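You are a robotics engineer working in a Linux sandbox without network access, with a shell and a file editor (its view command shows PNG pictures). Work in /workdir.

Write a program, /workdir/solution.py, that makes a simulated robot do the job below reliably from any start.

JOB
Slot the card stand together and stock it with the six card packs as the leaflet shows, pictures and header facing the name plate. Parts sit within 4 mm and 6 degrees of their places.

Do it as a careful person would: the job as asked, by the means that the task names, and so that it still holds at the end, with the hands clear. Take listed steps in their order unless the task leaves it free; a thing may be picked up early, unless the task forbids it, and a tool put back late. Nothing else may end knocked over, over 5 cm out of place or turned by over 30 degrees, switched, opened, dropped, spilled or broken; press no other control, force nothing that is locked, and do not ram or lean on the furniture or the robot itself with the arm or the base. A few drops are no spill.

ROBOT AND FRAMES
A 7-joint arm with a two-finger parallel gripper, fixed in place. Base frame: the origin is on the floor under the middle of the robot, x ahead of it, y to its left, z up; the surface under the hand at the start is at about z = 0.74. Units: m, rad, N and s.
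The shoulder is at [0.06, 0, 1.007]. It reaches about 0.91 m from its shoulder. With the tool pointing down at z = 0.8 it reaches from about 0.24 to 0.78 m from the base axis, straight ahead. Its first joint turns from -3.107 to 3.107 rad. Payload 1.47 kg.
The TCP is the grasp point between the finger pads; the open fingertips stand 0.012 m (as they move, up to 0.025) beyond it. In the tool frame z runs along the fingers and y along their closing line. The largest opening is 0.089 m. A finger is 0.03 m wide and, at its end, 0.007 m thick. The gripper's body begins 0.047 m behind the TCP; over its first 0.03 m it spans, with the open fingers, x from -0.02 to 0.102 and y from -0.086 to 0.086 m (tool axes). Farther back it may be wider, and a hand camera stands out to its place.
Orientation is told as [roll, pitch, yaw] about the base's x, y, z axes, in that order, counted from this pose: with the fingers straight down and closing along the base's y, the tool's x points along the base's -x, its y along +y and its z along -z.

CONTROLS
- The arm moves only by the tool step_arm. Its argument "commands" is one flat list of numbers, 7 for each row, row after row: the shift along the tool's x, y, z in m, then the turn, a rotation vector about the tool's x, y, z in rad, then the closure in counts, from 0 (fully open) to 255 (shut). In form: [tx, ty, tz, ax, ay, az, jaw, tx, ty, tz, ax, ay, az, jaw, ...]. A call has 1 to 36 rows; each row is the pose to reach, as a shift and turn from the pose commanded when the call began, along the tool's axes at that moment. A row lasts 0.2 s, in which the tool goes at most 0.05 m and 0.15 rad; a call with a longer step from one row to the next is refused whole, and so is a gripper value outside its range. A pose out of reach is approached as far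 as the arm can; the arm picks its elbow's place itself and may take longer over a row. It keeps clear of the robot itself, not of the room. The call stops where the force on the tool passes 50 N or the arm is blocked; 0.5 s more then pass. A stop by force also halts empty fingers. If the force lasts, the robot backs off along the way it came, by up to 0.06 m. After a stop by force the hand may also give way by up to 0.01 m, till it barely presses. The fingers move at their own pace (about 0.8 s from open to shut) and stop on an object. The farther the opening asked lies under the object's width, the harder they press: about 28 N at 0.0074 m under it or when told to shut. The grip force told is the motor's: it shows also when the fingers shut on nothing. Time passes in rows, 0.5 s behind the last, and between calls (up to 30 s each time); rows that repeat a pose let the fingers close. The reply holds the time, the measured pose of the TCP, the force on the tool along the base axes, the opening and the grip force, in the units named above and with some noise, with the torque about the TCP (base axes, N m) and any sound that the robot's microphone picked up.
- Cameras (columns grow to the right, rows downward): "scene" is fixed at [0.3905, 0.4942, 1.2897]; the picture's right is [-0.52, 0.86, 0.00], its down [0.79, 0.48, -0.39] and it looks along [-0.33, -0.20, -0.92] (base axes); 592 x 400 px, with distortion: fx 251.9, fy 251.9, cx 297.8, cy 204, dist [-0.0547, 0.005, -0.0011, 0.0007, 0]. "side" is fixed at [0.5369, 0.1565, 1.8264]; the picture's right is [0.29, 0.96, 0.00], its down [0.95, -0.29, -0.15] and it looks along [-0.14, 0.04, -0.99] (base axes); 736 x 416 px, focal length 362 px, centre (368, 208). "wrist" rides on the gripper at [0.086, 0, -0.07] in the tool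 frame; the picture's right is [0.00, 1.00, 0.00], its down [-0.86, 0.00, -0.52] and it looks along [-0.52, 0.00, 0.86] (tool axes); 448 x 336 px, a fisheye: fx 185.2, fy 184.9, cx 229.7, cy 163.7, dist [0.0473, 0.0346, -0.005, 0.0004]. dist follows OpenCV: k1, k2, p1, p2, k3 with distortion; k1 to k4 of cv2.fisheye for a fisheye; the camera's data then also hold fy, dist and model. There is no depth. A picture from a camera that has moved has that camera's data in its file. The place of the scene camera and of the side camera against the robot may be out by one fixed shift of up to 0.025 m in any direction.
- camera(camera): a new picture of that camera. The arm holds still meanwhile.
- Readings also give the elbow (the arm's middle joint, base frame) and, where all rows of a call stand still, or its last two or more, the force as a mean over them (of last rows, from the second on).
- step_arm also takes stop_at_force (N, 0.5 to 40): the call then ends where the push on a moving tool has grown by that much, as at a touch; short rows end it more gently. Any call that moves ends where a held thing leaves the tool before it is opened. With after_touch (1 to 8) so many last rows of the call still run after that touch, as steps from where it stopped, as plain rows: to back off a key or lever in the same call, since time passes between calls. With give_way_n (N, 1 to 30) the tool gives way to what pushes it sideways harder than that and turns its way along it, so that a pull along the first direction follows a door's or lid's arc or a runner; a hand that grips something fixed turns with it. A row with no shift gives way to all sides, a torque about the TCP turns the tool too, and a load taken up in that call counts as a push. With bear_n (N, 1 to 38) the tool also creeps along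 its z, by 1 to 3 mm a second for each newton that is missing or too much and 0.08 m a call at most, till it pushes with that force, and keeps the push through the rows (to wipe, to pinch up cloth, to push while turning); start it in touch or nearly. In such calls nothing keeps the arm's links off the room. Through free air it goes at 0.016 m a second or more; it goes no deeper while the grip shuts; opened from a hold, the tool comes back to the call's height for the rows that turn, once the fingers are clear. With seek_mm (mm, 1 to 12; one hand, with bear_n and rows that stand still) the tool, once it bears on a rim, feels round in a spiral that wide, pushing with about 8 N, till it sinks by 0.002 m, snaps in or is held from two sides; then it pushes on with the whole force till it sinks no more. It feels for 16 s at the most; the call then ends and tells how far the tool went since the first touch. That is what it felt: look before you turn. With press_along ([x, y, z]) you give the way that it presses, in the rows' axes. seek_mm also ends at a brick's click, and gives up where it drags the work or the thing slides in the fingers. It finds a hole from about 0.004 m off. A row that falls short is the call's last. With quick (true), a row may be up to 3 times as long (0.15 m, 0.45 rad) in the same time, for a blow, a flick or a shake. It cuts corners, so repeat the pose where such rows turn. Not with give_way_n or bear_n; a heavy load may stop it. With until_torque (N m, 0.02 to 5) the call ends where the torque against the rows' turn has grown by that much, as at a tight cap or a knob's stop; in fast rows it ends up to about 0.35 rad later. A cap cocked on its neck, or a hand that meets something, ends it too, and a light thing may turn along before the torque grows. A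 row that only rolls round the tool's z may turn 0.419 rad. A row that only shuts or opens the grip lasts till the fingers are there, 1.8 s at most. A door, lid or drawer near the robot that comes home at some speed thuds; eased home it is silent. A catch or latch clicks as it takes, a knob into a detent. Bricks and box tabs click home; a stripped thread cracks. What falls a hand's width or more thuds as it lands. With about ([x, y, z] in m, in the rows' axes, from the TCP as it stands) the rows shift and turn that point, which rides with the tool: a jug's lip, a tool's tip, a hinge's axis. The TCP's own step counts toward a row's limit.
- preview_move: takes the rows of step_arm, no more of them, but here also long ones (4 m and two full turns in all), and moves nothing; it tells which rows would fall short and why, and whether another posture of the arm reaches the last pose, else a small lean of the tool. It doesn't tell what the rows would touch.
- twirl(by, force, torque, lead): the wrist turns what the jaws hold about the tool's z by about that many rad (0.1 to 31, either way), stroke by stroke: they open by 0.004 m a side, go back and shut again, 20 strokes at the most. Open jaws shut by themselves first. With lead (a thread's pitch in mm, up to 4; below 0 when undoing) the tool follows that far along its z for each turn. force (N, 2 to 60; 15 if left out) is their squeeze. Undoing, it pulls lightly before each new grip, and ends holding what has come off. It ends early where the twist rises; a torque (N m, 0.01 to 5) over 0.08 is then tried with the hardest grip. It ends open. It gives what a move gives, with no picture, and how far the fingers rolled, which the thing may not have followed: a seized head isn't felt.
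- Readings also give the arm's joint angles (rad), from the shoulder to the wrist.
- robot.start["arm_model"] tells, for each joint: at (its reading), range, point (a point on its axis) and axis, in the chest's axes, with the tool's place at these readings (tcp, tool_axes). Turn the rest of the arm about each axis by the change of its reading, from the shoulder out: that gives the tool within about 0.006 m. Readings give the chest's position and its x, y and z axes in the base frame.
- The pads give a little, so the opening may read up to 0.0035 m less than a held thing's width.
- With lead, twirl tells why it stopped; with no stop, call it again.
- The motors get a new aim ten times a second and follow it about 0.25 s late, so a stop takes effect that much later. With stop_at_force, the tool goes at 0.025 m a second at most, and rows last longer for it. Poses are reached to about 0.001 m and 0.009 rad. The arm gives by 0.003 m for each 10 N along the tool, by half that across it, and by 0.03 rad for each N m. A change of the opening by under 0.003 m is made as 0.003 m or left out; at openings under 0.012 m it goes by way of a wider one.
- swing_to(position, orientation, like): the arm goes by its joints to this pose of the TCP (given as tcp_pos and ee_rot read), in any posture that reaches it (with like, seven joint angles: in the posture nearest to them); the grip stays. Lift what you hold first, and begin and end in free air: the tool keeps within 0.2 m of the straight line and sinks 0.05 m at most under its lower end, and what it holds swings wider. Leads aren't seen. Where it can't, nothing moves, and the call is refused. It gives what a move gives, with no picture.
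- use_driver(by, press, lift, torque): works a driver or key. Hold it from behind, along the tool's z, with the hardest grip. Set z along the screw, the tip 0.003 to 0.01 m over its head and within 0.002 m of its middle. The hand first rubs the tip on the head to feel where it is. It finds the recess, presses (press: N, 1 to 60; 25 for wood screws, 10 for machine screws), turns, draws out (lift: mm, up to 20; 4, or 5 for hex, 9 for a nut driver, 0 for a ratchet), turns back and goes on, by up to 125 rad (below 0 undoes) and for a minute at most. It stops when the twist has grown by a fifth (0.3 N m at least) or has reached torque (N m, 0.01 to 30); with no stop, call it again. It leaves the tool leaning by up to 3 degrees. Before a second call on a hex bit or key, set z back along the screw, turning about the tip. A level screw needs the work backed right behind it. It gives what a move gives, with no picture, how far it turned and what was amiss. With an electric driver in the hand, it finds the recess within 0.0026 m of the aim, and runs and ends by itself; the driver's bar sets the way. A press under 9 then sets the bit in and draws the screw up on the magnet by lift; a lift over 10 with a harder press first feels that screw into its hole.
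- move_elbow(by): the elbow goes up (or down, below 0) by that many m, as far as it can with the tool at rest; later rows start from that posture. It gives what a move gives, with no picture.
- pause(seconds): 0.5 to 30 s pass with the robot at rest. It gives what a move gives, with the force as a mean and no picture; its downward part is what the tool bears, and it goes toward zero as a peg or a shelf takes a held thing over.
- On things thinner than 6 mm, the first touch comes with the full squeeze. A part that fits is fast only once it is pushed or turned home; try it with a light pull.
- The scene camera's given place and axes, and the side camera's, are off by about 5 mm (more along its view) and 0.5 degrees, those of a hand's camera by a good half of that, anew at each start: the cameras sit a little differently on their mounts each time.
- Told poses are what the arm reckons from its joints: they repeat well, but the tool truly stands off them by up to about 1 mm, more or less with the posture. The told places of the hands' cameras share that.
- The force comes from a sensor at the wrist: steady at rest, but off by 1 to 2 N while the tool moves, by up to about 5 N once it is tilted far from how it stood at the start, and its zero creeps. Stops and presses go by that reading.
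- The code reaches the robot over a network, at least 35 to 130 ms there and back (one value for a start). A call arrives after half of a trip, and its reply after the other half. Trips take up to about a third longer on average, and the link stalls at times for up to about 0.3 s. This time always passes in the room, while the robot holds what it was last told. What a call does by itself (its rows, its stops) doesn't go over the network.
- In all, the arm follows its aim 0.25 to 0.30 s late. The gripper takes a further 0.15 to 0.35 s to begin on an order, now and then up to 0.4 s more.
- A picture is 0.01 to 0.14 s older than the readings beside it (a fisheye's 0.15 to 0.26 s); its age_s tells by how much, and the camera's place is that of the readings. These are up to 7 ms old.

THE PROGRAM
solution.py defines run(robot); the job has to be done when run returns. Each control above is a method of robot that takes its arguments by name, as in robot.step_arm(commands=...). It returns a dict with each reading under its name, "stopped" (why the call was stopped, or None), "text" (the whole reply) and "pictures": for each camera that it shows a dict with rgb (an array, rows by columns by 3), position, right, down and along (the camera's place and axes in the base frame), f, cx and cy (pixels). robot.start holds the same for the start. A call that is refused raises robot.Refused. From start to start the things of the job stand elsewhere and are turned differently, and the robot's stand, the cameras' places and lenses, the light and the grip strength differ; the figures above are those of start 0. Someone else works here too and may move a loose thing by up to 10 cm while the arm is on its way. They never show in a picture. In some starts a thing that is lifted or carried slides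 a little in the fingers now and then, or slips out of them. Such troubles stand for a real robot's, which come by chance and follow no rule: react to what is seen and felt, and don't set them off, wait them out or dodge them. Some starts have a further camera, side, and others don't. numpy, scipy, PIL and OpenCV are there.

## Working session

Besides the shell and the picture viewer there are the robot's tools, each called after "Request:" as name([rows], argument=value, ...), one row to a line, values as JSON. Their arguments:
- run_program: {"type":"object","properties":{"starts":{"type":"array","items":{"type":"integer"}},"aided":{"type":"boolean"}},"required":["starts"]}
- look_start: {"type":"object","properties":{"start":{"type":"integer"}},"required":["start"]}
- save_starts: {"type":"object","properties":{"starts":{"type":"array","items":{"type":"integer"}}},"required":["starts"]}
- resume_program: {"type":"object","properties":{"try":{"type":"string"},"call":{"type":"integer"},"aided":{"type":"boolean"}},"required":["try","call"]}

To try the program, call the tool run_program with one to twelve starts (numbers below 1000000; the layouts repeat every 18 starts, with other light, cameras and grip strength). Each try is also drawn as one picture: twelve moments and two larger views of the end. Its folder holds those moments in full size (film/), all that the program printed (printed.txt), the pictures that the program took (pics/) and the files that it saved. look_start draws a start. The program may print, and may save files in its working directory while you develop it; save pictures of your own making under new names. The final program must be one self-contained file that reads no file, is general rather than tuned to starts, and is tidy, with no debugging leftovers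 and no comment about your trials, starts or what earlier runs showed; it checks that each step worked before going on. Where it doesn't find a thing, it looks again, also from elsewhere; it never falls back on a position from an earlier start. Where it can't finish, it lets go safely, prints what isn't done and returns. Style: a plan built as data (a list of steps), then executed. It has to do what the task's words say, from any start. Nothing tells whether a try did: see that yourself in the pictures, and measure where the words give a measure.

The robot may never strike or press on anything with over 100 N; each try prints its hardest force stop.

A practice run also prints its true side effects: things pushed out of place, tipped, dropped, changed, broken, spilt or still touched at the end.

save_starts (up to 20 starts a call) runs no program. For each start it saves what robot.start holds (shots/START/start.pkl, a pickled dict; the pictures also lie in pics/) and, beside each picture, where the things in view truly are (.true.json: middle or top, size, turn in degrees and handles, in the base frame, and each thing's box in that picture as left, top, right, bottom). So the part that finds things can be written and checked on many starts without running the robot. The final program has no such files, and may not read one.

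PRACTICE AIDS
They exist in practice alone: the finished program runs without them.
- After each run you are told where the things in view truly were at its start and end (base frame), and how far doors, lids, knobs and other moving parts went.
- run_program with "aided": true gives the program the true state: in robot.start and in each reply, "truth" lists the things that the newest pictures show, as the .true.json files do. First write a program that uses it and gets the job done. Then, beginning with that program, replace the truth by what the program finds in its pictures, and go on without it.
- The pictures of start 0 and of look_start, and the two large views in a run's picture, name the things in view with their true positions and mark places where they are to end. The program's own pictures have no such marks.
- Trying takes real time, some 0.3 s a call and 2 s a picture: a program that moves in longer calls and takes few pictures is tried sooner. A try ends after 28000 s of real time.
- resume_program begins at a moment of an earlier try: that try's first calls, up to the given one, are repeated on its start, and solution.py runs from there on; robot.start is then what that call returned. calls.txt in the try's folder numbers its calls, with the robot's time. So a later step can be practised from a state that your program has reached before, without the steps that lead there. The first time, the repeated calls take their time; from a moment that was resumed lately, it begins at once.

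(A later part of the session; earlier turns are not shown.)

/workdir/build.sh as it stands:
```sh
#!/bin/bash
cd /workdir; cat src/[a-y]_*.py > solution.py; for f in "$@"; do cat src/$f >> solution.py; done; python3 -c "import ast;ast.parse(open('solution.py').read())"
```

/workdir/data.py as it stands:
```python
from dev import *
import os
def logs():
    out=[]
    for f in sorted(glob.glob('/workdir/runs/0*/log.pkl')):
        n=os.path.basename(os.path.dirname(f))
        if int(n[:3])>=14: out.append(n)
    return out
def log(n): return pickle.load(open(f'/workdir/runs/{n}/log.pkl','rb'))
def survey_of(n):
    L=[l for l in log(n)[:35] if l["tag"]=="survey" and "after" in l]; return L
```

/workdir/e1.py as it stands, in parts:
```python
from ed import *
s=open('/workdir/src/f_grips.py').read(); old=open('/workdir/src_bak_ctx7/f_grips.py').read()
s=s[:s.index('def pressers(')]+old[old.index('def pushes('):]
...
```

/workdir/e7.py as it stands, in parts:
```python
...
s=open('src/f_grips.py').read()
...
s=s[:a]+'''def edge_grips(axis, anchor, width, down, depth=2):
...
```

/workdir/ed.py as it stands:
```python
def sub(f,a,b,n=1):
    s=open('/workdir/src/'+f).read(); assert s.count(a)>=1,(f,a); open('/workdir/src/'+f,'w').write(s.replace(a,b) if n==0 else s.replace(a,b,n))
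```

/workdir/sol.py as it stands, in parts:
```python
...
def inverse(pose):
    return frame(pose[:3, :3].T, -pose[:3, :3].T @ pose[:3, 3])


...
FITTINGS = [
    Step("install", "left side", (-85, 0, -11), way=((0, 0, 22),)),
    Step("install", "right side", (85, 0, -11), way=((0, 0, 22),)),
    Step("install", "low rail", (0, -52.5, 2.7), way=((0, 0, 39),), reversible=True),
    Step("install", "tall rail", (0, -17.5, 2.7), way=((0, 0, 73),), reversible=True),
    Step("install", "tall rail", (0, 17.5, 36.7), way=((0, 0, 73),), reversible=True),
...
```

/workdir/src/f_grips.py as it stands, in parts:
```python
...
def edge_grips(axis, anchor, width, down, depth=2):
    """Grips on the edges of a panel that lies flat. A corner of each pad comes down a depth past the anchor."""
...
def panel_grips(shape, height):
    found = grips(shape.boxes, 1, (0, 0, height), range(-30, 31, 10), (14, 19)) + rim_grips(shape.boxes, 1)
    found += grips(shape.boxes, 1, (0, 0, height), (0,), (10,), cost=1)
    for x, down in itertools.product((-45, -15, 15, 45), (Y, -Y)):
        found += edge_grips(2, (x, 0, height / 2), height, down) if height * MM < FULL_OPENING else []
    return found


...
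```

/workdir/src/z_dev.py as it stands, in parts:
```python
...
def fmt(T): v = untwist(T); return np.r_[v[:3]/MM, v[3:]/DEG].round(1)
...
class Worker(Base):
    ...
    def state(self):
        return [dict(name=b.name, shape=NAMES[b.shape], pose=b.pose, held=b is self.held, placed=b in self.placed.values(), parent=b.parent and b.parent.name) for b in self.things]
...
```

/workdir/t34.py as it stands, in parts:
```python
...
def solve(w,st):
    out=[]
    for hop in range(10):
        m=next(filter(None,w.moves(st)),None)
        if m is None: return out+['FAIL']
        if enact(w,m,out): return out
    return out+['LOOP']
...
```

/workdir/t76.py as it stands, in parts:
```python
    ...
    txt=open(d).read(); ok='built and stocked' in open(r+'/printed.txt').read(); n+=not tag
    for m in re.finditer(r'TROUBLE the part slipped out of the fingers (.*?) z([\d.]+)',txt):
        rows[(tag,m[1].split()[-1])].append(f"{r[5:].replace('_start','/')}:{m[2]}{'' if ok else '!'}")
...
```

View /workdir/runs/064_start200/film.png

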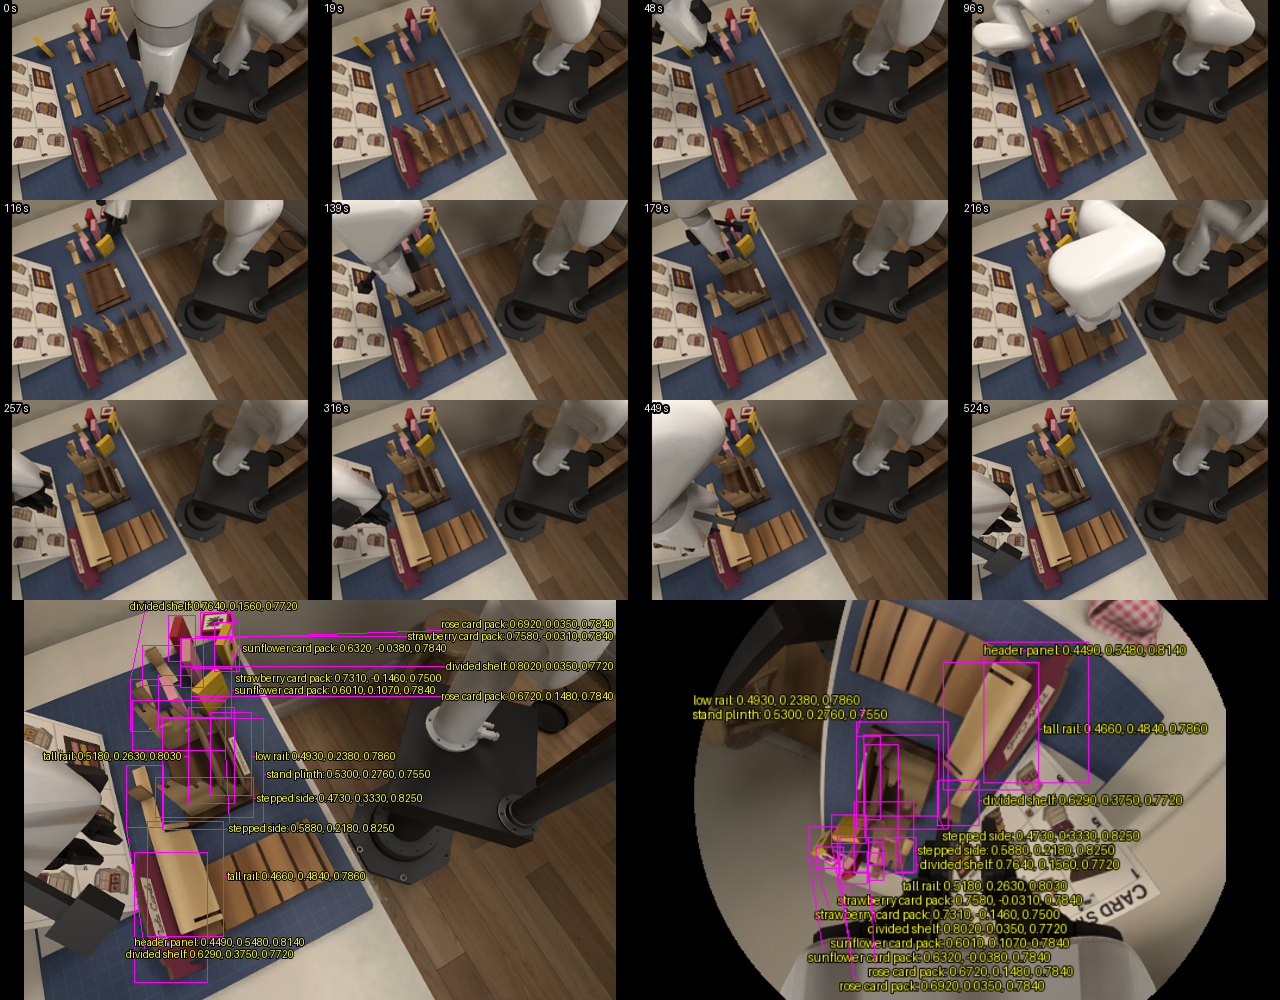

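```bash
cd /workdir && cat dev.py | head -60; sed -n 25,110p src/e_room.py; cat src/i_eyes.py
```

```text
import glob,sys,types,pickle,json
def source(): return ''.join(open(f).read() for f in sorted(glob.glob('/workdir/src/[a-y]_*.py')))
open('/workdir/sol.py','w').write(source())
from sol import *
from lib0 import save,rect,start,truth
np.set_printoptions(suppress=True,precision=3,linewidth=200)
def load(run,name='log.pkl'): return pickle.load(open(glob.glob(f'/workdir/runs/{run}_*')[0]+'/'+name,'rb'))
def pic_of(l,mount=None): return Picture(l['pic'],mount or Body('m',None,CAMERA),l['width'])
def asdict(p): return dict(rgb=np.sqrt(p.rgb*255).astype(np.uint8),position=p.pose[:3,3],right=p.pose[:3,0],down=p.pose[:3,1],along=p.pose[:3,2],f=p.focal[0],fy=p.focal[1],cx=p.centre[0],cy=p.centre[1],dist=p.dist,model='fisheye' if p.fisheye else 'radial')
def fmt(T): v=untwist(T); return np.r_[v[:3]/MM,v[3:]/DEG].round(2)
def overlay(p,bodies,others=(),s=3,crop=None):
    im=p.rgb/np.percentile(p.rgb,99.5); im=(np.clip(im,0,1)**0.35*255).astype(np.uint8); im=cv2.resize(im,None,fx=s,fy=s,interpolation=cv2.INTER_CUBIC)
    for b in bodies:
        i,px,n=clear_edges(p,b,[*bodies,*others])
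        if not len(i): continue
        o,st=nearest_edges(edge_profiles(p,px,n,1.75))
        for q,oo,ss in zip(px,o,st):
            cv2.circle(im,tuple((((q+.5)*s-.5)*16).astype(int)),14,(0,255,0) if abs(oo)<1 and ss>2.5*p.grain else (255,0,0),-1,cv2.LINE_AA,4)
    if crop is not None: im=im[crop[1]*s:crop[3]*s,crop[0]*s:crop[2]*s]
    return im[::-1,::-1]
def grid(ims,nc):
    h=max(i.shape[0] for i in ims); w=max(i.shape[1] for i in ims)
    ims=[np.pad(i,((0,h-i.shape[0]),(0,w-i.shape[1]),(0,0))) for i in ims]
    while len(ims)%nc: ims.append(ims[0]*0)
    return np.vstack([np.hstack(ims[i:i+nc]) for i in range(0,len(ims),nc)])
def true_pose(t):
    """pose of the shape frame from a truth entry (upright things)"""
    n=t['name']; c=np.array(t['centre']); yaw=t['yaw']*DEG
    if 'plinth' in n: return PLINTH,flat(c[0],c[1],t['foot_top_z'][1],yaw)
    if 'shelf' in n: return SHELF,flat(c[0],c[1],t['foot_top_z'][0],yaw)
    if 'pack' in n: return PACK,flat(*c,yaw)@turn(X,-t['tilt']*DEG)
    if 'low rail' in n: return LOW_RAIL,flat(c[0],c[1],t['foot_top_z'][0],yaw)
    if 'tall rail' in n: return TALL_RAIL,flat(c[0],c[1],t['foot_top_z'][0],yaw)
    if 'header' in n: return HEADER,flat(c[0],c[1],t['foot_top_z'][0],yaw)
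    if 'side' in n: return LEFT_SIDE,flat(c[0],c[1],t['foot_top_z'][0],yaw)
import sol
def bodies_of(l,key='after',L=None):
    st=l.get(key) or l['before']
    return [Body(s['name'],getattr(sol,s['shape']),s['pose'].copy()) for s in st]
def pic_m(l,mount=None,fitted=True):
    p=pic_of(l,mount or Body('m',None,l['mount'] if l['mount'][0,3]>.05 else CAMERA@l['mount']))
    if 'hand' in l and fitted: p.hand.local=l['hand']
    return p
def show(run,idx,s=2,nc=2,crop=(20,0,440,290),key='after'):
    L=load(run); ims=[]
    for i in idx:
        l=L[i]; B=[b for b in bodies_of(l,key) if b.shape is not BENCH]
        im=overlay(pic_m(l),B,s=s,crop=crop).copy(); cv2.putText(im,f"{i} {l['tag']}",(5,25),0,.8,(0,255,255),2); ims.append(im)
    save('s.png',grid(ims,nc))
def shown(run,idx,s=2,nc=2,crop=(20,0,440,290),key='after',marks=True):
    L=pickle.load(open(f'/workdir/runs/{run}/log.pkl','rb')); ims=[]
    for i in idx:
        l=L[i]; B=[b for b in bodies_of(l,key) if b.shape is not BENCH] if marks else []
        im=overlay(pic_m(l),B,s=s,crop=crop).copy(); cv2.putText(im,f"{i} {l['tag']}",(5,25),0,.8,(0,255,255),2); ims.append(im)
    save('s.png',grid(ims,nc))
        distance = np.abs(np.einsum("paj,pj->pa", axes, spans[mine, theirs] @ pose[:3, :3]))
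        distance -= np.einsum("paj,pj->pa", np.abs(axes), boxes[mine, 1])
        distance -= np.einsum("pak,pk->pa", np.abs(np.einsum("paj,pkj->pak", axes, other)), self.halves[theirs])
        return min(enough, np.where(length > 0.05, distance / (length + 1e-9), -1).max(1).min())

    def arm_gap(self, tool):
        """The same for the wrist and the forearm, less an allowance for the elbow's swing."""
        return min(self.gap(pose, boxes, 0.04) for pose, boxes in arm_links(tool)) - 0.01

    def inland(self, points, outline):
        """How far points are inside the outline of one of the bench's boxes."""
        bench = next(body for body in self.bodies if body.shape is BENCH)
        return (outline[1] - np.abs(apply(inverse(bench.pose), points) - outline[0]))[..., :2].min(-1)

    def over_mat(self, points, margin):
        return (self.inland(points, BENCH.boxes[0]) > margin).all()

    def hazard(self, points):
        """How likely a part that falls at these points is to go over the table's edge, or to send a pack over it."""
        packs = [body.pose[:3, 3] for body in self.bodies if body.shape is PACK and body.parent is None]
        ways = [np.linalg.norm((points - by)[..., :2], axis=-1) + self.inland(by, BENCH.boxes[1])
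                for by in (points, *packs)]
        return np.exp(-np.array(ways) / 0.07).sum(0)


def radius_of(pose):
    return np.linalg.norm((pose[:3, 3] - SHOULDER)[:2])


def to_polar(tool):
    """A tool pose as radius, bearing and height, its lean and its spin, the last two as the arm sees them."""
    x, y, _ = tool[:3, 3] - SHOULDER
    bearing = np.arctan2(y, x)
    rotation = turn(Z, -bearing) @ tool @ DOWN
    axis = np.cross(Z, rotation[:3, 2])
    lean = unit(axis) * np.arctan2(np.linalg.norm(axis), rotation[2, 2])
    spin = wrap(yaw_of(turn(lean, -1) @ rotation) - np.pi)
    return np.array([np.hypot(x, y), bearing, tool[2, 3], lean[0], lean[1], spin])


def from_polar(polar):
    radius, bearing, height, lean_x, lean_y, spin = polar
    rotation = turn((lean_x, lean_y, 0), 1) @ turn(Z, spin + np.pi) @ DOWN
    return flat(SHOULDER[0], 0, height, bearing) @ shift(radius) @ rotation


def within_reach(polar, spare=0.01):
    """The pose, drawn in towards the shoulder as far as the arm needs."""
    polar = np.array(polar)
    while reach_left(from_polar(polar)) < spare and polar[0] > 0.3:
        polar[0] -= 0.003
    return from_polar(polar)


def line(start, end, stride=0.02):
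    """Poses along the straight way from one pose to another."""
    distance, angle = apart(start, end)
    count = int(max(distance / stride, angle / (4 * stride))) + 1
    step = untwist(inverse(start) @ end)
    return [start @ twist(step * k / count) for k in range(1, count + 1)]


def strain(tools):
    """How awkward poses are for the arm: leaning, stretched out, folded up or at the end of the wrist's turn."""
    spans = (tools[..., :3, 3] - SHOULDER) * (1, 1, 0)
    outward, across, along = unit(spans), tools[..., :3, 0], tools[..., :3, 2]
    lean = lean_of(tools)
    spin = np.abs(np.arctan2(np.cross(outward, across)[..., 2], (outward * across).sum(-1)))
    room_behind = np.linalg.norm(spans, axis=-1) - 0.35 * (outward * along).sum(-1)
    spare = reach_left(tools)
    cost = (lean / (45 * DEG)) ** 2 + 2 * np.clip(1 - spare / 0.015, 0, 1) + 2 * np.clip((spin / DEG - 160) / 12, 0, 1)
    cost = cost + 30 * np.clip(0.4 - room_behind, 0, None) * np.clip(lean / (20 * DEG), 0, 1) ** 2
    return np.where((lean > 66 * DEG) | (spare < MM) | (across[..., 2] < -0.6), np.inf, cost)


def vantage(eye, target, spins, squint=17 * DEG):
    """The easiest tool pose from which the camera looks from about this place at the target, past the fingers."""
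    along = unit(np.subtract(target, eye))
    poses = []
    for spin in spins:
        inward = -turn(Z, np.arctan2(eye[1], eye[0] - SHOULDER[0]) + spin * DEG)[:3, 0]
        down = unit(inward - along * (inward @ along))
        wanted = frame(np.array([np.cross(down, along), down, along]).T, eye) @ turn(X, -squint) @ inverse(CAMERA)
        pose = within_reach(to_polar(wanted), 0.015)
        poses.append((strain(pose) + 15 * apart(pose, wanted)[0] + abs(spin) / 300, spin, pose))
    return min(poses)[2]


# ---------------------------------------------------------------- keeping track of the bench

SWAY = give(1.2, 1.2, 0.8, 0.1, 0.1, 0.1)
MOUNTING = give(2, 2, 3, 0.3, 0.3, 0.3)
SEATED = give(0.7, 0.7, 0.4, 0.7, 0.7, 0.5)
STANDING = give(0.4, 0.4, 0, 0, 0, 0.2)
TOLERANCE = 3.2 * MM, 5 * DEG

# Where the camera goes to survey the bench, and what it looks at, in the bench's frame.
VIEWS = (((0.15, -0.22, 0.36), (0.17, -0.18, 0)), ((0.38, -0.25, 0.34), (0.33, -0.15, 0)),
         ((0.43, -0.02, 0.34), (0.33, -0.07, 0)), ((0.15, 0.04, 0.34), (0.22, -0.03, 0)),
         ((-0.12, 0.0, 0.36), (-0.12, -0.06, 0)), ((-0.31, -0.19, 0.36), (-0.24, -0.14, 0)))


def looseness(body):
    """How far a thing at rest may be from where it is thought to be."""
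    return SEATED if body.parent else leeway(body, 1.5, 1.5 if settled(body) is None else 0.3)


class Watcher:
    """Moves the hand and its camera about, and keeps a picture of the bench in mind."""

    def __init__(self, robot):
        self.arm = Arm(robot)
        self.mount = Body("camera", None, CAMERA)
        self.things, self.missing, self.doubted, self.placed = [], [], [], {}
        self.bench = self.rack = self.plinth = self.white = self.held = None
        self.rounds = itertools.cycle(((-100, 0, 100), (-70, 30, 130), (-130, -30, 70)))

    def room(self, *without):
        return Room([body for body in self.things if body not in without])

    def loose(self):
        return [body for body in self.things if body.shape in GRIPS and body.parent is None]

    def movable(self):
        """The things that may move by themselves: not the bench, nor the parts that later ones have built in."""
        built_in = [body for body in list(self.placed.values())[:-1] if body.shape is not PACK]
        return [body for body in self.things[2:] if body not in built_in]

    def go(self, pose, speed=0.14, floor=MAT + 0.085):
        """Takes the hand, with what it holds, over everything to a pose."""
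        arm = self.arm
        load = [(np.eye(4), hand_boxes(round(arm.width, 3)))]
        arm.correct(arm.told)
        if self.held:
            load.append((self.held.local, self.held.shape.boxes))
        else:
            arm.unwind()
        up, across, down = route(self.room(self.held), load, arm.aim, pose, arm.spin, floor)
        if lean_of(pose) > 30 * DEG and down:
            arm.follow([arm.aim, *up, *across], speed)
            arm.raise_elbow()
            up = across = []
        arm.follow([*up, *across, *down, pose], speed)
        arm.raise_elbow()
        if lean_of(pose) > 45 * DEG and arm.winding > WOUND_UP and not self.held:
            raise Trouble("the forearm hangs too low")

    def spread(self, width):
        """Sets the opening, after lifting the hand as far as that needs."""
        room, arm = self.room(), self.arm
        lifts = [shift(z=height) @ arm.aim for height in np.arange(0, 0.1, 0.01)]
        clear = next((pose for pose in lifts if room.gap(pose, hand_boxes(width)) > 0.003), lifts[0])
        if clear is not lifts[0]:
            arm.move(clear)
        arm.open_to(width)
        if arm.reading["grip_force"] > 8:
            raise Trouble("something is caught between the fingers")

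    def look(self):
        picture = self.arm.look(self.mount)
        if self.held:
            self.held.parent = picture.hand
        return picture

    def measure(self, free):
        """Takes a picture, places the hand by all that it shows, and fits what is free."""
        picture = self.look()
        found = fit([picture], self.things[2:], self.things, {picture.hand: SWAY, **free})
        self.arm.correct(picture.hand.pose)
        return picture, found

    def views(self, sights):
        """Pictures from these places, or from as little higher as leaves the hand room."""
        pictures, room = [], self.room()
        for eye, target, spins in sights:
            for pose in (vantage(eye + lift * Z, target, spins) for lift in np.arange(0, 0.16, 0.02)):
                if min(room.gap(pose, hand_boxes(0.004)), room.arm_gap(pose)) > 0.027:
                    self.go(pose, floor=MAT + 0.17)
                    pictures.append(self.look())
                    break
        return pictures

    def circle(self, target, spins=(-100, 0, 100)):
        """Pictures of a place from several sides."""
        bearing = np.arctan2(target[1], target[0] - SHOULDER[0])
        return self.views((target + 0.27 * Z + 0.11 * turn(Z, bearing + spin * DEG)[:3, 0], target, (spin,))
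                          for spin in sorted(spins, reverse=bool(self.arm.spin > 0)))

    def tour(self, spins=range(-150, 151, 30)):
        """Pictures of the whole bench."""
        return self.views((*apply(self.bench.pose, view), spins) for view in VIEWS)

    def find_bench(self):
        """Looks down from high up till it has seen the whole mat. Gives the last picture."""
        blue, bearing = blue_ground(self.look()), to_polar(self.arm.aim)[1]
        for swing in (0, 0, 25, -25, 60, -60, 100, -100):
            if blue.sum() > 300:
                bearing = np.arctan2(*(GROUND[blue].mean(0) - SHOULDER)[1::-1])
            eye = apply(flat(SHOULDER[0], 0, 1.2, np.clip(bearing + swing * DEG, -2.6, 2.6)), 0.44 * X)
            pose = vantage(eye, eye - Z, (0,), 0)
            self.arm.follow(sum(arch_over(self.arm.aim, pose, 1.09, self.arm.spin), []), 0.16)
            picture = self.look()
            blue |= blue_ground(picture)
            pose = mat_frame(GROUND[blue]) if blue.sum() > 2000 else None
            if pose is not None:
                self.bench = Body("bench", BENCH, pose)
                self.things = [self.bench, Body("leaflet", LEAFLET, pose @ LEAFLET_PLACE)]
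                return picture
        raise Trouble("the mat is nowhere to be seen")

    def calibrate(self, pictures):
        """Fits mat, leaflet and the camera's mount together, from several guesses of how deep the camera sits."""
        bench, leaflet = self.things
        guess, fits = bench.pose, []
        for depth in (-11, -6, -1, 4, 9):
            bench.local, leaflet.local, self.mount.local = guess, guess @ LEAFLET_PLACE, CAMERA @ shift(z=depth * MM)
            for size in (6, 3):
                free = {bench: give(size, size, yaw=size / 6), leaflet: give(size, size, size / 3, 1, 0, size / 6),
                        self.mount: MOUNTING}
                found = fit(pictures, self.things, self.things, free)
            fits.append((sum(found.values())[0].sum(), depth, bench.local, leaflet.local, self.mount.local))
        bench.local, leaflet.local, self.mount.local = max(fits)[2:]

    def adjust(self, pictures, mount=False):
        """Fits all things, and the hand in each picture, to these pictures."""
        free = {self.mount: MOUNTING} if mount else {}
        free.update({picture.hand: 0.6 * SWAY for picture in pictures})
        free.update({body: looseness(body) for body in self.movable()})
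        return fit(pictures, self.things[2:], self.things, free)

    def lose(self, body):
        """Notes that a thing, with what rides on it, is not where it was."""
        self.missing.append([body] + [other for other in self.things if body in other.chain()[1:]])
        self.things = [other for other in self.things if other not in self.missing[-1]]

    def hints(self, body):
        """Where a lost thing is likely to be: where it was, and the slots and places that take it."""
        poses = [body.pose] if body.pose[2, 3] else []
        if poses and body.shape in GRIPS:
            poses += [self.rack.pose @ slot for name, slot in RACK_SLOTS if name == body.name]
            poses += [self.place(step) for step in FITTINGS if step.part == body.name]
        return poses

    def place(self, step):
        return self.plinth.pose @ shift(*np.multiply(step.place, MM))

    def in_place(self, step, body, distance, angle):
        middle = shift(*body.shape.boxes[:, 0].mean(0))
        errors = [apart(self.place(step) @ flip @ middle, body.pose @ middle) for flip in FLIPS[:1 + step.reversible]]
        return np.less(errors, (distance, angle)).all(1).any()

    def read(self, pictures, body):
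        """Sets a pack's pose right by its print. Tells whether it had been wrong."""
        change = true_turn(pictures, body, self.things) if body.shape is PACK else None
        if change is not None:
            body.local = body.local @ change
        return change is not None

    def locate(self, pictures, least):
        """Searches these pictures for what is missing, for as long as that finds more that fits well enough."""
        found = []
        while self.missing:
            sights, count = [Sight(picture, self.white, self.things) for picture in pictures], len(found)
            for family in list(self.missing):
                body, before = family[0], family[0].pose
                enough = 1 if body in self.doubted else GOOD_FIT
                if find(sights, family, self.things, self.hints(body), enough) >= least:
                    self.missing.remove(family)
                    self.things += family
                    found.append((body, before))
                    for sight, member in itertools.product(sights, family):
                        sight.cover(member.name, member.pose, member.shape.boxes)
                else:
                    body.put(before)
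            if len(found) == count:
                break
        for body, before in found:
            pose = settled(body)
            body.put(body.pose if pose is None else pose)
            if body.shape is PACK:
                body.put(max(body.pose @ QUARTERS, key=lambda pose: pose[:3, 2] @ before[:3, 2]))
                self.read(pictures, body)

    def search(self, pictures, *targets):
        """Locates what is missing. While something is not found, looks round the targets, then over the whole bench.

        A fair fit will do only after the last look.
        """
        self.locate(pictures, GOOD_FIT)
        looks = [functools.partial(self.circle, target, (-150, -50, 50, 150)) for target in targets]
        looks += [functools.partial(self.tour, spins) for spins in ((-30, 0, 30), (-120, 120))]
        for look in looks:
            if self.missing:
                pictures = pictures + look()
                self.locate(pictures, FAIR_FIT if look is looks[-1] else GOOD_FIT)
        return pictures

    def survey(self):
        """Finds the bench, then the rack with its panels and the plinth, then the shelves and the packs."""
        self.arm.open_to(0.004)
        pictures = [self.find_bench(), *self.tour()]
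        self.white = white_of(pictures)
        self.calibrate(pictures)
        self.rack, self.plinth = Body("rack", RACK, np.eye(4)), Body("plinth", PLINTH, np.eye(4))
        panels = [Body(name, SHAPES[name], slot, self.rack) for name, slot in RACK_SLOTS]
        self.missing = [[self.rack, *panels], [self.plinth]]
        pictures = self.search(pictures)
        if self.missing:
            raise Trouble(f"the {self.missing[0][0].name} is nowhere to be seen")
        pictures += self.circle(self.plinth.pose[:3, 3])
        self.adjust(pictures, mount=True)
        self.missing = [[Body(step.part, SHAPES[step.part], np.eye(4))]
                        for step in FITTINGS[::-1] if SHAPES[step.part] in (SHELF, PACK)]
        self.adjust(self.search(pictures), mount=True)

    def take_stock(self, target):
        """Looks round a place, finds again what has moved, and notes which parts are still in the stand.

        The boards in the stand lie in shade: one counts as gone only if it is looked at, and then found elsewhere.
        """
        self.spread(0.004)
        pictures = self.circle(target, next(self.rounds))
        shaded = [body for body in self.placed.values() if body.shape is not PACK]
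        for body, found in self.adjust(pictures).items():
            judged = body not in shaded or np.linalg.norm(body.pose[:3, 3] - target) < 0.02
            plain = body in self.loose() or body in shaded and body.shape is not SHELF
            if judged and body in self.movable() and amiss(found, 0.6 if plain else 0.45):
                self.lose(body)
        pictures = self.search(pictures, target)
        for family in [family for family in self.missing if family[0] in shaded]:
            self.missing.remove(family)
            self.things += family
        self.adjust(pictures)
        for step, body in list(self.placed.items()):
            if body not in self.things or not self.in_place(step, body, 0.008, 10 * DEG):
                body.put(self.placed.pop(step).pose)
        for step, body in itertools.product(FITTINGS, self.loose()):
            if body.name == step.part and step not in self.placed and self.in_place(step, body, *TOLERANCE):
                self.placed[step] = body
        for body in self.placed.values():
            body.put(body.pose, self.plinth)
        return pictures
```

```bash
cd /workdir && cat > t108.py <<'E'
from t99 import *
import time
L=log('064_start200')
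for k in range(30,len(L)):
    l=L[k]; st=l.get('after') or l['before']
    rack=[s for s in st if s['name']=='rack'][0]['pose']
    print(k,l['tag'],[(s['name'],fmt(inverse(rack)@s['pose']).round().tolist()) for s in st if s['name'] in('tall rail','header') and not s['placed']])
print(L[-1].keys())
E
python3 t108.py
```

```text
{'l': 982, 'r': 982, 'low': 910, 'tall': 958, 'head': 838, 'shelf': 1766, 'pack': 2224}
[0.0719, 0.0719, 0.0719, 0.076, 0.0203, 0.0049, 0.0049, 0.0049, 0.0049]
30 put [('tall rail', [-0.0, 90.0, 6.0, 0.0, -0.0, 0.0]), ('header', [0.0, 251.0, 6.0, 0.0, -0.0, 0.0])]
31 take [('tall rail', [-0.0, 90.0, 6.0, 0.0, -0.0, -0.0]), ('header', [0.0, 251.0, 6.0, 0.0, -0.0, 0.0])]
32 take [('tall rail', [0.0, 90.0, 6.0, 0.0, -0.0, -0.0]), ('header', [0.0, 251.0, 6.0, 0.0, -0.0, 0.0])]
33 take_stock [('header', [0.0, 252.0, 6.0, -3.0, -0.0, -0.0]), ('tall rail', [58.0, 194.0, 18.0, -51.0, -1.0, 1.0])]
34 take_stock [('header', [0.0, 252.0, 6.0, -3.0, -0.0, -0.0]), ('tall rail', [58.0, 194.0, 18.0, -51.0, -1.0, 1.0])]
35 take_stock [('header', [0.0, 252.0, 6.0, -3.0, -0.0, -0.0]), ('tall rail', [58.0, 194.0, 18.0, -51.0, -1.0, 1.0])]
36 take_stock [('header', [-0.0, 251.0, 6.0, -4.0, 0.0, 0.0]), ('tall rail', [58.0, 194.0, 18.0, 1.0, -78.0, -162.0])]
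37 take_stock [('header', [-0.0, 251.0, 6.0, -4.0, 0.0, 0.0]), ('tall rail', [58.0, 194.0, 18.0, 1.0, -78.0, -162.0])]
38 take_stock [('header', [-0.0, 251.0, 6.0, -4.0, 0.0, 0.0]), ('tall rail', [58.0, 194.0, 18.0, 1.0, -78.0, -162.0])]
39 take_stock [('header', [-0.0, 251.0, 6.0, -4.0, 0.0, -0.0]), ('tall rail', [58.0, 194.0, 18.0, 1.0, -77.0, -162.0])]
40 take_stock [('header', [-0.0, 251.0, 6.0, -4.0, 0.0, -0.0]), ('tall rail', [58.0, 194.0, 18.0, 1.0, -77.0, -162.0])]
41 take_stock [('header', [-0.0, 251.0, 6.0, -4.0, 0.0, -0.0]), ('tall rail', [58.0, 194.0, 18.0, 1.0, -77.0, -162.0])]
42 take_stock [('header', [-1.0, 250.0, 7.0, -5.0, 0.0, 0.0]), ('tall rail', [58.0, 194.0, 18.0, 1.0, -77.0, -162.0])]
43 take_stock [('header', [-1.0, 250.0, 7.0, -5.0, 0.0, 0.0]), ('tall rail', [58.0, 194.0, 18.0, 1.0, -77.0, -162.0])]
44 take_stock [('header', [-1.0, 250.0, 7.0, -5.0, 0.0, 0.0]), ('tall rail', [58.0, 194.0, 18.0, 1.0, -77.0, -162.0])]
45 take_stock [('header', [-1.0, 250.0, 6.0, -4.0, 0.0, 0.0]), ('tall rail', [58.0, 194.0, 18.0, 1.0, -78.0, -162.0])]
46 take_stock [('header', [-1.0, 250.0, 6.0, -4.0, 0.0, 0.0]), ('tall rail', [58.0, 194.0, 18.0, 1.0, -78.0, -162.0])]
47 take_stock [('header', [-1.0, 250.0, 6.0, -4.0, 0.0, 0.0]), ('tall rail', [58.0, 194.0, 18.0, 1.0, -78.0, -162.0])]
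48 take_stock [('header', [-0.0, 250.0, 6.0, -4.0, 0.0, 0.0]), ('tall rail', [58.0, 194.0, 18.0, 0.0, -77.0, -162.0])]
49 take_stock [('header', [-0.0, 250.0, 6.0, -4.0, 0.0, 0.0]), ('tall rail', [58.0, 194.0, 18.0, 0.0, -77.0, -162.0])]
50 take_stock [('header', [-0.0, 250.0, 6.0, -4.0, 0.0, 0.0]), ('tall rail', [58.0, 194.0, 18.0, 0.0, -77.0, -162.0])]
51 take_stock [('header', [-0.0, 250.0, 7.0, -5.0, 0.0, 0.0]), ('tall rail', [58.0, 194.0, 18.0, 1.0, -77.0, -162.0])]
52 take_stock [('header', [-0.0, 250.0, 7.0, -5.0, 0.0, 0.0]), ('tall rail', [58.0, 194.0, 18.0, 1.0, -77.0, -162.0])]
53 take_stock [('header', [-0.0, 250.0, 7.0, -5.0, 0.0, 0.0]), ('tall rail', [58.0, 194.0, 18.0, 1.0, -77.0, -162.0])]
dict_keys(['tag', 'pic', 'width', 'q', 't', 'truth', 'before', 'mount', 'white', 'hand', 'after'])
```

```bash
cd /workdir && cp -r src src_bak_ctx13 && python3 - <<'E'
from ed import sub
sub('f_grips.py',"itertools.product((-45, -15, 15, 45), (Y, -Y)):\n        found += edge_grips(2, (x, 0, height / 2), height, down) if","itertools.product((-75, -45, -15, 15, 45, 75), (Y, -Y)):\n        found += edge_grips(2, (x, 0, height / 2), height, down) if")
E
cat > t108.py <<'E'
from t99 import *
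import time
L=log('064_start200')
for k in (33,36):
    w=state(L[k]); t=time.time(); print(solve(w,FITTINGS[4]),time.time()-t)
E
python3 t108.py; cat src/z_drop4.py; cat src/z_dev.py
```

```text
{'l': 982, 'r': 982, 'low': 998, 'tall': 1046, 'head': 838, 'shelf': 1766, 'pack': 2224}
[0.0719, 0.0719, 0.0719, 0.076, 0.0203, 0.0049, 0.0049, 0.0049, 0.0049]
['ros w20 0>0 to [-337. -120.]', 'she w4 15>15 to [  80. -240.]', 'tal w72 57>45 to [219. -30.]', 'tal w72 35>55 to [-214. -234.]', 'tal w5 60>30'] 44.44411110877991
['ros w20 0>0 to [-337. -120.]', 'she w4 15>15 to [  80. -240.]', 'tal w72 57>45 to [219. -30.]', 'tal w72 35>55 to [-215. -235.]', 'tal w5 60>30'] 42.52472543716431

# dev only: lets go of the rails on the way, to exercise the recovery
Logged = Worker
PLAN = [Step("survey"), *FITTINGS[:5]]
class Worker(Logged):
    def __init__(self, robot):
        super().__init__(robot); self.dropped = set(); self.rng = np.random.default_rng(int(abs(robot.start['joint angles'][0]) * 1e3 + robot.start['pictures']['wrist']['rgb'].sum()) % 99991)
    def go(self, pose, speed=0.14, floor=MAT + 0.085):
        b, arm = self.held, self.arm
        if b and b.shape in (LOW_RAIL, TALL_RAIL) and b not in self.dropped and any(s.part == b.name for s in FITTINGS if s not in self.placed and all(x in self.placed for x in FITTINGS[:FITTINGS.index(s)])):
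            self.dropped.add(b)
            legs = route(self.room(b), [(np.eye(4), hand_boxes(round(arm.width, 3))), (b.local, b.shape.boxes)], arm.aim, pose, arm.spin, floor)
            P = sum(legs, []); u = self.rng.uniform(.2, 1)
            k = int(len(legs[0]) * u) if self.rng.random() < .5 else len(legs[0]) + int((len(P) - len(legs[0])) * (u - .2))
            arm.follow(P[:k + 1], speed); w = arm.width; arm.open_to(w + .004); arm.open_to(0)
            raise Trouble('test drop')
        super().go(pose, speed, floor)
    def attempt(self, step):
        self.fails = 0
        return super().attempt(step)
    def take_stock(self, target):
        self.fails += 1
        if self.fails > 5: raise RuntimeError('gave up')
        return super().take_stock(target)


import pickle, traceback, builtins, sys, time
DETAIL = []; EVENTS = []
def note(*a): DETAIL.append(' '.join(map(str, a)))
def event(*a): note('**', *a); EVENTS.append(' '.join(map(str, a)))
np.set_printoptions(suppress=True, precision=2, linewidth=200)
def fmt(T): v = untwist(T); return np.r_[v[:3]/MM, v[3:]/DEG].round(1)
f1 = lambda v: ' '.join(f'{x:.1f}' for x in v)
NAMES = {v: k for k, v in list(globals().items()) if isinstance(v, Shape)}
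_find = find
def find(sights, family, things, hints=(), *a):
    t = time.process_time(); r = _find(sights, family, things, hints, *a); b = family[0]; v = sum(fit([s.picture for s in sights], family, things + family, {}).values())
    note('  find', b.name, r > .66, len(sights), f'{share(v):.2f}/{v[1].sum():.0f} {time.process_time() - t:.0f}s', fmt(b.pose), f'sound {r:.2f}'); return r
Base = Worker
class Worker(Base):
    def __init__(self, robot):
        super().__init__(robot); self.log = []; globals()['W'] = self
        cam = robot.camera
        def camera(**k):
            r = cam(**k); self.raw = r; self.calls += 1; return r
        robot.camera = camera; self.calls = 0
        st = robot.step_arm; seen = set()
        def step_arm(**k):
            r = st(**k); self.calls += 1; lines = [x for x in r['text'].split('\n') if not any(x.startswith(y) for y in ('t:', 'tcp_pos', 'ee_rot', 'ft_force', 'mean force', 'wrist_t', 'width', 'grip_f', 'joint', 'elbow', 'chest'))]
            key = ''.join(c for c in ' '.join(lines) if not c.isdigit())
            if key not in seen or 'heard' in key: seen.add(key); note('  >>', r['t'], lines, r['stopped'])
            return r
        robot.step_arm = step_arm
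        feel = self.arm.feel
        def feel2(pose, *a):
            r = feel(pose, *a); note('  feel', r, f1(fmt(inverse(pose) @ self.arm.tool)), '|', f1(self.arm.reading['ft_force'])); return r
        self.arm.feel = feel2
    def state(self):
        return [dict(name=b.name, shape=NAMES[b.shape], pose=b.pose, held=b is self.held, placed=b in self.placed.values(), parent=b.parent and b.parent.name) for b in self.things]
    def look(self):
        p = super().look(); self.pic = p; self.told = p.hand.pose; self.locals = {b: b.local for b in self.things}
        f = sys._getframe(1); names = []
        while f: names.append(f.f_code.co_name); f = f.f_back
        tag = next(n for n in names if n in ('survey', 'take_stock', 'measure_load', 'take', 'centre', 'put', 'push'))
        self.log.append(dict(tag=tag, pic=self.raw['pictures']['wrist'], width=p.width, q=self.arm.reading['joint angles'], t=self.arm.reading['t'], truth=self.raw.get('truth'), before=self.state(), mount=self.mount.local, white=self.white)); p.entry = self.log[-1]
        return p
    def measure(self, free):
        picture, found = super().measure(free); body = list(free)[-1]; l = self.log[-1]
        l.update(after=self.state(), name=body.name, index=self.things.index(body), hand=picture.hand.pose)
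        out = f"{share(found[body]):.2f}/{found[body][1].sum():.0f} d[{f1(fmt(inverse(self.locals[body]) @ body.local))}] hand[{f1(fmt(inverse(self.told) @ picture.hand.pose)[:3])}]"
        out += ' ' + ','.join(f'{b.name}:{share(v):.2f}' for b, v in found.items() if b is not body and amiss(v, .6))
        note(len(self.log) - 1, f"t{self.arm.reading['t']:.0f}", l['tag'], body.name, out)
        return picture, found
    def measure_load(self):
        super().measure_load(); d = fmt(inverse(self.locals[self.held]) @ self.held.local); e = inverse(self.pic.hand.pose) @ self.pic.entry['after'][self.pic.entry['index']]['pose']
        if apart(e, self.held.local)[0] > 1e-6: event('swung', self.held.name, f1(d))
    def adjust(self, pictures, mount=False):
        found = super().adjust(pictures, mount)
        for p in pictures: p.entry.update(hand=p.hand.pose, mount=self.mount.local, after=self.state())
        note('adjust', len(pictures), f'#{len(self.log)}', f1(fmt(inverse(CAMERA) @ self.mount.local)), ' '.join(f'{b.name[:4]}:{share(v):.2f}' for b, v in found.items())); return found
    def lose(self, body): event('lose', body.name); super().lose(body)
    def read(self, pictures, body):
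        r = super().read(pictures, body)
        if r: (event if self.log[-1]['tag'] != 'survey' else note)('read turned', body.name)
        return r
    def shift_part(self, body, grip, goal, step):
        T = body.pose @ GRIPS[body.shape][0][grip]
        (note if step else event)('move', body.name, 'final' if step else 'aside', f'w{GRIPS[body.shape][1][grip] * 1000:.0f} lean {lean_of(T) / DEG:.0f}>{lean_of(goal.tools[grip]) / DEG:.0f}')
        super().shift_part(body, grip, goal, step)
    def centre(self, step, body, width):
        t = self.arm.reading['t']; super().centre(step, body, width)
        if self.arm.reading['t'] > t + 2: event('centred', body.name)
    def push(self, body, first, last):
        event('push', body.name, f1((last - first)[:2, 3] / MM)); super().push(body, first, last)
    def review(self, pictures, steps):
        n = len(self.redone); super().review(pictures, steps)
        if len(steps) == 1 or len(self.redone) > n: event('review', steps[0] and steps[0].part, 'redo', [s.part for s in self.redone[n:]])
    def free_hand(self):
        e = sys._getframe(1).f_locals.get('last')
        if e: event(f"t{self.arm.reading['t']:.0f} #{len(self.log)} TROUBLE", e, self.held and self.held.name, f'z{self.arm.tool[2, 3]:.3f}'); note('   at', [f.name for f in traceback.extract_tb(e.__traceback__)])
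        super().free_hand()
_run = run
def run(robot):
    try: _run(robot)
    except Exception: print(traceback.format_exc()[-900:])
    finally:
        err = [np.abs(fmt(inverse(W.place(s)) @ b.pose)[:3]).max() for s, b in W.placed.items()]
        for s, b in W.placed.items(): note('final', s.part, fmt(inverse(W.place(s)) @ b.pose))
        print('; '.join(EVENTS)[:1500], '| worst', max(err or [0]))
        pickle.dump(W.log, open('log.pkl', 'wb')); open('detail.txt', 'w').write('\n'.join(DETAIL))
```

```bash
cd /workdir && ls runs | sed 's/_start.*//' | sort | uniq -c | tr '\n' ' '; echo; grep -h -o "TROUBLE the part slipped out of the fingers [a-z ]* z[0-9.]*" runs/0*/printed.txt | sed 's/TROUBLE the part slipped out of the fingers //' | sort | awk '{k=$1; if(NF==3)k=$1" "$2; a[k]=a[k]" "$NF} END{for(k in a) print k, a[k]}'; cat t74.py; cat t75.py; cat src/g_arm.py
```

```text
      1 002       1 003       1 004       1 006       1 007       1 008       1 009       1 010       1 011       1 012       1 013       1 014       4 015       1 016       6 017       2 018       4 019       6 020      10 021       6 022       6 023      10 024       8 025       1 026       1 027       1 028      10 029       4 030       2 031       2 032       1 033       1 034      10 035       1 036       1 037       1 038       1 039       2 040      10 041      10 042       1 043       1 044       1 045       1 046      10 047       2 048       1 049       1 050       1 051       4 052       1 053       8 054      10 055       1 056       8 057       1 058       1 059       4 060      10 061       1 062       1 063      12 064 
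sunflower pack  z0.919 z0.925 z0.959 z0.976 z0.977 z0.992 z1.008 z1.008 z1.036 z1.069 z1.081 z1.083
shelf  z0.832 z0.832 z0.841 z0.882 z0.882 z0.892 z0.896 z0.913 z0.916 z0.916 z0.917 z0.921 z0.922 z0.929 z0.936 z0.937 z0.943 z0.959 z0.960 z0.962 z0.964 z0.968 z0.975 z0.976 z1.033 z1.035 z1.041 z1.054 z1.064 z1.064 z1.065
strawberry pack  z0.805 z0.859 z0.859 z0.890 z0.898 z0.903 z0.903 z0.906 z0.917 z0.929 z0.942 z1.066 z1.069 z1.083
low rail  z0.822 z0.823 z0.867 z0.873 z0.878 z0.895 z0.898 z0.906 z0.908 z0.987
tall rail  z0.779 z0.820 z0.847 z0.848 z0.867 z0.908 z0.911 z1.014
right side  z0.963 z1.000
rose pack  z0.885 z0.903 z0.905 z0.918 z0.924 z0.926 z0.927 z0.936 z0.946 z0.965 z0.972 z0.993 z0.995 z1.013 z1.018 z1.037 z1.037 z1.038 z1.049 z1.060 z1.078 z1.081 z1.082 z1.082 z1.082 z1.084
left side  z0.805 z0.808 z0.858 z0.886 z0.937
header  z0.900 z0.901 z0.969
# recovery episodes in unaided runs: runs of high pictures after the survey
import glob, json, sys, numpy as np
for d in sorted(glob.glob(f'runs/{sys.argv[1]}_*')):
    calls=[l.split() for l in open(d+'/calls.txt')]; cams=[c for c in calls if c[3]=='camera']
    fs=sorted(glob.glob(d+'/pics/*_wrist.json')); 
    fs=fs[-len(cams):]
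    z=[json.load(open(f))['position'][2] for f in fs]
    idx=[int(c[0]) for c in cams]
    s=''.join('H' if h>1.0 else '.' for h in z)
    print(d[5:],len(fs),s)
    k=12
    while k<len(s)-4:
        if s[k:k+3]=='HHH' and idx[k+2]-idx[k]<=9:
            j=k
            while j<len(s) and s[j]=='H': j+=1
            print('    ',k,j-k,'call',idx[k],'t',cams[k][1],fs[k][-14:],np.round(z[k:j],2)); k=j
        else: k+=1
import glob, sys
from data import *
E=eval(sys.argv[2]); ims=[]
for s,k in E:
    d=f'runs/{sys.argv[1]}_start{s}'; calls=[l.split() for l in open(d+'/calls.txt')]; cams=[c for c in calls if c[3]=='camera']
    fs=sorted(glob.glob(d+'/pics/*_wrist.png'))[-len(cams):]
    for j in (k-2,k-1,k,k+1):
        im=cv2.imread(fs[j])[...,::-1].astype(float); im=(np.clip(im/np.percentile(im,99),0,1)**.8*255).astype(np.uint8).copy()
        cv2.putText(im,f'{s} call {cams[j][0]} t {cams[j][1]}',(5,20),0,.6,(0,255,255),2); ims.append(im)
save('s.png',grid(ims,4))


# ---------------------------------------------------------------- the arm

WOUND_UP = 1.4


class Arm:
    """Moves the tool and keeps track of where it was told to be (aim) and where it is (tool)."""

    def __init__(self, robot):
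        self.robot, self.reading = robot, robot.start
        self.jaw, self.holding, self.correction = 0.0, None, np.eye(4)
        self.aim = self.tool

    @property
    def told(self):
        return frame(Rotation.from_euler("xyz", self.reading["ee_rot"]).as_matrix(), self.reading["tcp_pos"]) @ DOWN

    @property
    def tool(self):
        return self.correction @ self.told

    @property
    def width(self):
        return self.reading["width"]

    @property
    def weight(self):
        return -self.reading["ft_force"][2]

    @property
    def winding(self):
        """How far the upper arm is turned from the plain posture."""
        return abs(self.reading["joint angles"][2])

    @property
    def spin(self):
        """The wrist's spin as in to_polar, but counted on past half a turn where the last joint is."""
        joint = -self.reading["joint angles"][6]
        return joint + wrap(to_polar(self.aim)[5] - joint)

    def correct(self, tool):
        """Takes note of where the tool truly is."""
        self.aim = tool @ inverse(self.tool) @ self.aim
        self.correction = tool @ inverse(self.told)

    def call(self, control, **arguments):
        try:
            return getattr(self.robot, control)(**arguments)
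        except self.robot.Refused as refusal:
            raise Trouble(f"the robot refused: {refusal}") from refusal

    def send(self, poses, **options):
        """One call. Gives why it stopped, or None."""
        back = inverse(self.aim)
        rows = [float(value) for pose in poses for value in (*untwist(back @ pose), self.jaw)]
        self.reading = self.call("step_arm", commands=rows, **options)
        distance, angle = apart(self.tool, poses[-1])
        stopped = self.reading["stopped"] or ("it fell short" if distance > 0.005 or angle > 0.04 else None)
        if not stopped:
            self.aim = poses[-1]
        elif "stop_at_force" in options:
            way = untwist(back @ poses[-1])
            self.aim = self.aim @ twist(way * ((back @ self.tool)[:3, 3] @ way[:3]) / (way[:3] @ way[:3]))
        if stopped and ("stop_at_force" not in options or apart(self.aim, self.tool)[0] > 0.003):
            self.aim = self.tool
        gone = "left the tool" in (stopped or "")
        if self.holding and (gone or self.width < max(self.holding - 0.002, self.holding / 2)):
            self.holding = None
            raise Trouble("the part slipped out of the fingers")
        return stopped

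    def follow(self, poses, speed):
        """Goes through the poses, easing in and out, at most at this speed in m/s."""
        poses = [self.aim, *poses]
        steps = [untwist(inverse(a) @ b) for a, b in zip(poses, poses[1:])]
        marks = np.cumsum([0] + [max(np.linalg.norm(s[:3]), 0.2 * np.linalg.norm(s[3:]), 1e-6) for s in steps])
        stride, at, k, rows = 0.0, 0.0, 0, []
        while at < marks[-1]:
            stride = min(0.2 * speed, 0.028, stride + 0.006, 0.003 + np.sqrt(0.01 * (marks[-1] - at)))
            at = min(at + stride, marks[-1])
            k = min(np.searchsorted(marks, at, "right"), len(steps)) - 1
            rows.append(poses[k] @ twist(steps[k] * (at - marks[k]) / (marks[k + 1] - marks[k])))
        rows.append(poses[-1])
        for first in range(0, len(rows), 36):
            stopped = self.send(rows[first:first + 36])
            if stopped:
                raise Trouble(f"a move stopped: {stopped}")
        self.aim = self.aim @ twist(0.3 * untwist(inverse(self.aim) @ self.tool))

    def move(self, pose, speed=0.06):
        self.follow([pose], speed)

    def feel(self, pose, force, speed=0.025):
        """Goes straight to the pose unless it meets this force; tells whether it did."""
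        poses = line(self.aim, pose, 0.2 * speed)
        return any(self.send(poses[first:first + 36], stop_at_force=force) for first in range(0, len(poses), 36))

    def open_to(self, width):
        self.jaw, self.holding = float(np.clip(255 * (1 - width / FULL_OPENING), 0, 255)), None
        self.send([self.aim] * 2)

    def raise_elbow(self):
        if self.winding > 0.5:
            self.reading = self.call("move_elbow", by=0.3)

    def unwind(self):
        """Swings back into the plain posture, high above the bench, if the shoulder has wound itself up."""
        if self.winding > WOUND_UP:
            polar, spin = to_polar(self.aim), np.clip(self.spin, -2.5, 2.5)
            self.follow(arch_over(self.aim, self.aim, 1.1, self.spin)[0] or [self.aim], 0.14)
            pose = from_polar((0.45, polar[1], 1.12, 0, 0, spin))
            angles = Rotation.from_matrix((pose @ DOWN)[:3, :3]).as_euler("xyz")
            self.reading = self.call("swing_to", position=pose[:3, 3].tolist(), orientation=angles.tolist(),
                                     like=[float(polar[1]), -0.1, 0, 1.7, 0, 1.5, float(-spin)])
            self.correction, self.aim = np.eye(4), pose

    def look(self, mount):
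        return Picture(self.call("camera", camera="wrist")["pictures"]["wrist"], mount, self.width)
```

```bash
cd /workdir && cat mkresume.py; python3 mkresume.py 064_start200 35; cat src/z_resume.py | cut -c1-200; cat src/z_short.py
```

```text
# usage: mkresume.py RUN LOGINDEX  -> src/z_resume.py
from data import *
n,i=sys.argv[1],int(sys.argv[2]); L=log(n); l=L[i]; st=l.get('after') or l['before']
white=next(x['white'] for x in L if x['white'] is not None)
data=dict(state=[{**s,'pose':s['pose'].tolist()} for s in st],mount=l['mount'].tolist(),white=white.tolist())
open('src/z_resume.py','w').write(f'''
STATE = {data!r}
Resumed = Worker
class Worker(Resumed):
    def survey(self):
        self.things = [Body(s['name'], globals()[s['shape']], np.array(s['pose'])) for s in STATE['state']]
        self.bench = self.things[0]; self.rack, self.plinth = (next(b for b in self.things if b.name == k) for k in ('rack', 'plinth'))
        self.mount.local, self.white = np.array(STATE['mount']), np.array(STATE['white'])
        for s, b in zip(STATE['state'], self.things):
            if s['parent'] == 'rack': b.put(b.pose, self.rack)
        for st in FITTINGS:
            for s, b in zip(STATE['state'], self.things):
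                if s['placed'] and b.name == st.part and self.in_place(st, b, .01, .2): self.placed[st] = b; b.put(b.pose, self.plinth)
        self.arm.open_to(self.arm.width)
    def gather(self): pass
''')
t=l['t']; print([x for x in open(f'runs/{n}/calls.txt') if 'camera' in x and abs(float(x.split()[1])-t)<.5])
['128 272.0 s camera\n']

STATE = {'state': [{'name': 'bench', 'shape': 'BENCH', 'pose': [[0.7075242999879116, 0.7066890157110242, -7.709422942719267e-11, 0.6106875312917996], [-0.7066890157110245, 0.7075242999879112, -5.10474
Resumed = Worker
class Worker(Resumed):
    def survey(self):
        self.things = [Body(s['name'], globals()[s['shape']], np.array(s['pose'])) for s in STATE['state']]
        self.bench = self.things[0]; self.rack, self.plinth = (next(b for b in self.things if b.name == k) for k in ('rack', 'plinth'))
        self.mount.local, self.white = np.array(STATE['mount']), np.array(STATE['white'])
        for s, b in zip(STATE['state'], self.things):
            if s['parent'] == 'rack': b.put(b.pose, self.rack)
        for st in FITTINGS:
            for s, b in zip(STATE['state'], self.things):
                if s['placed'] and b.name == st.part and self.in_place(st, b, .01, .2): self.placed[st] = b; b.put(b.pose, self.plinth)
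        self.arm.open_to(self.arm.width)
    def gather(self): pass

PLAN = [Step("survey"), *FITTINGS[:5]]
```

```bash
cd /workdir && ./build.sh z_dev.py z_resume.py z_short.py
```

```text
(no output)
```

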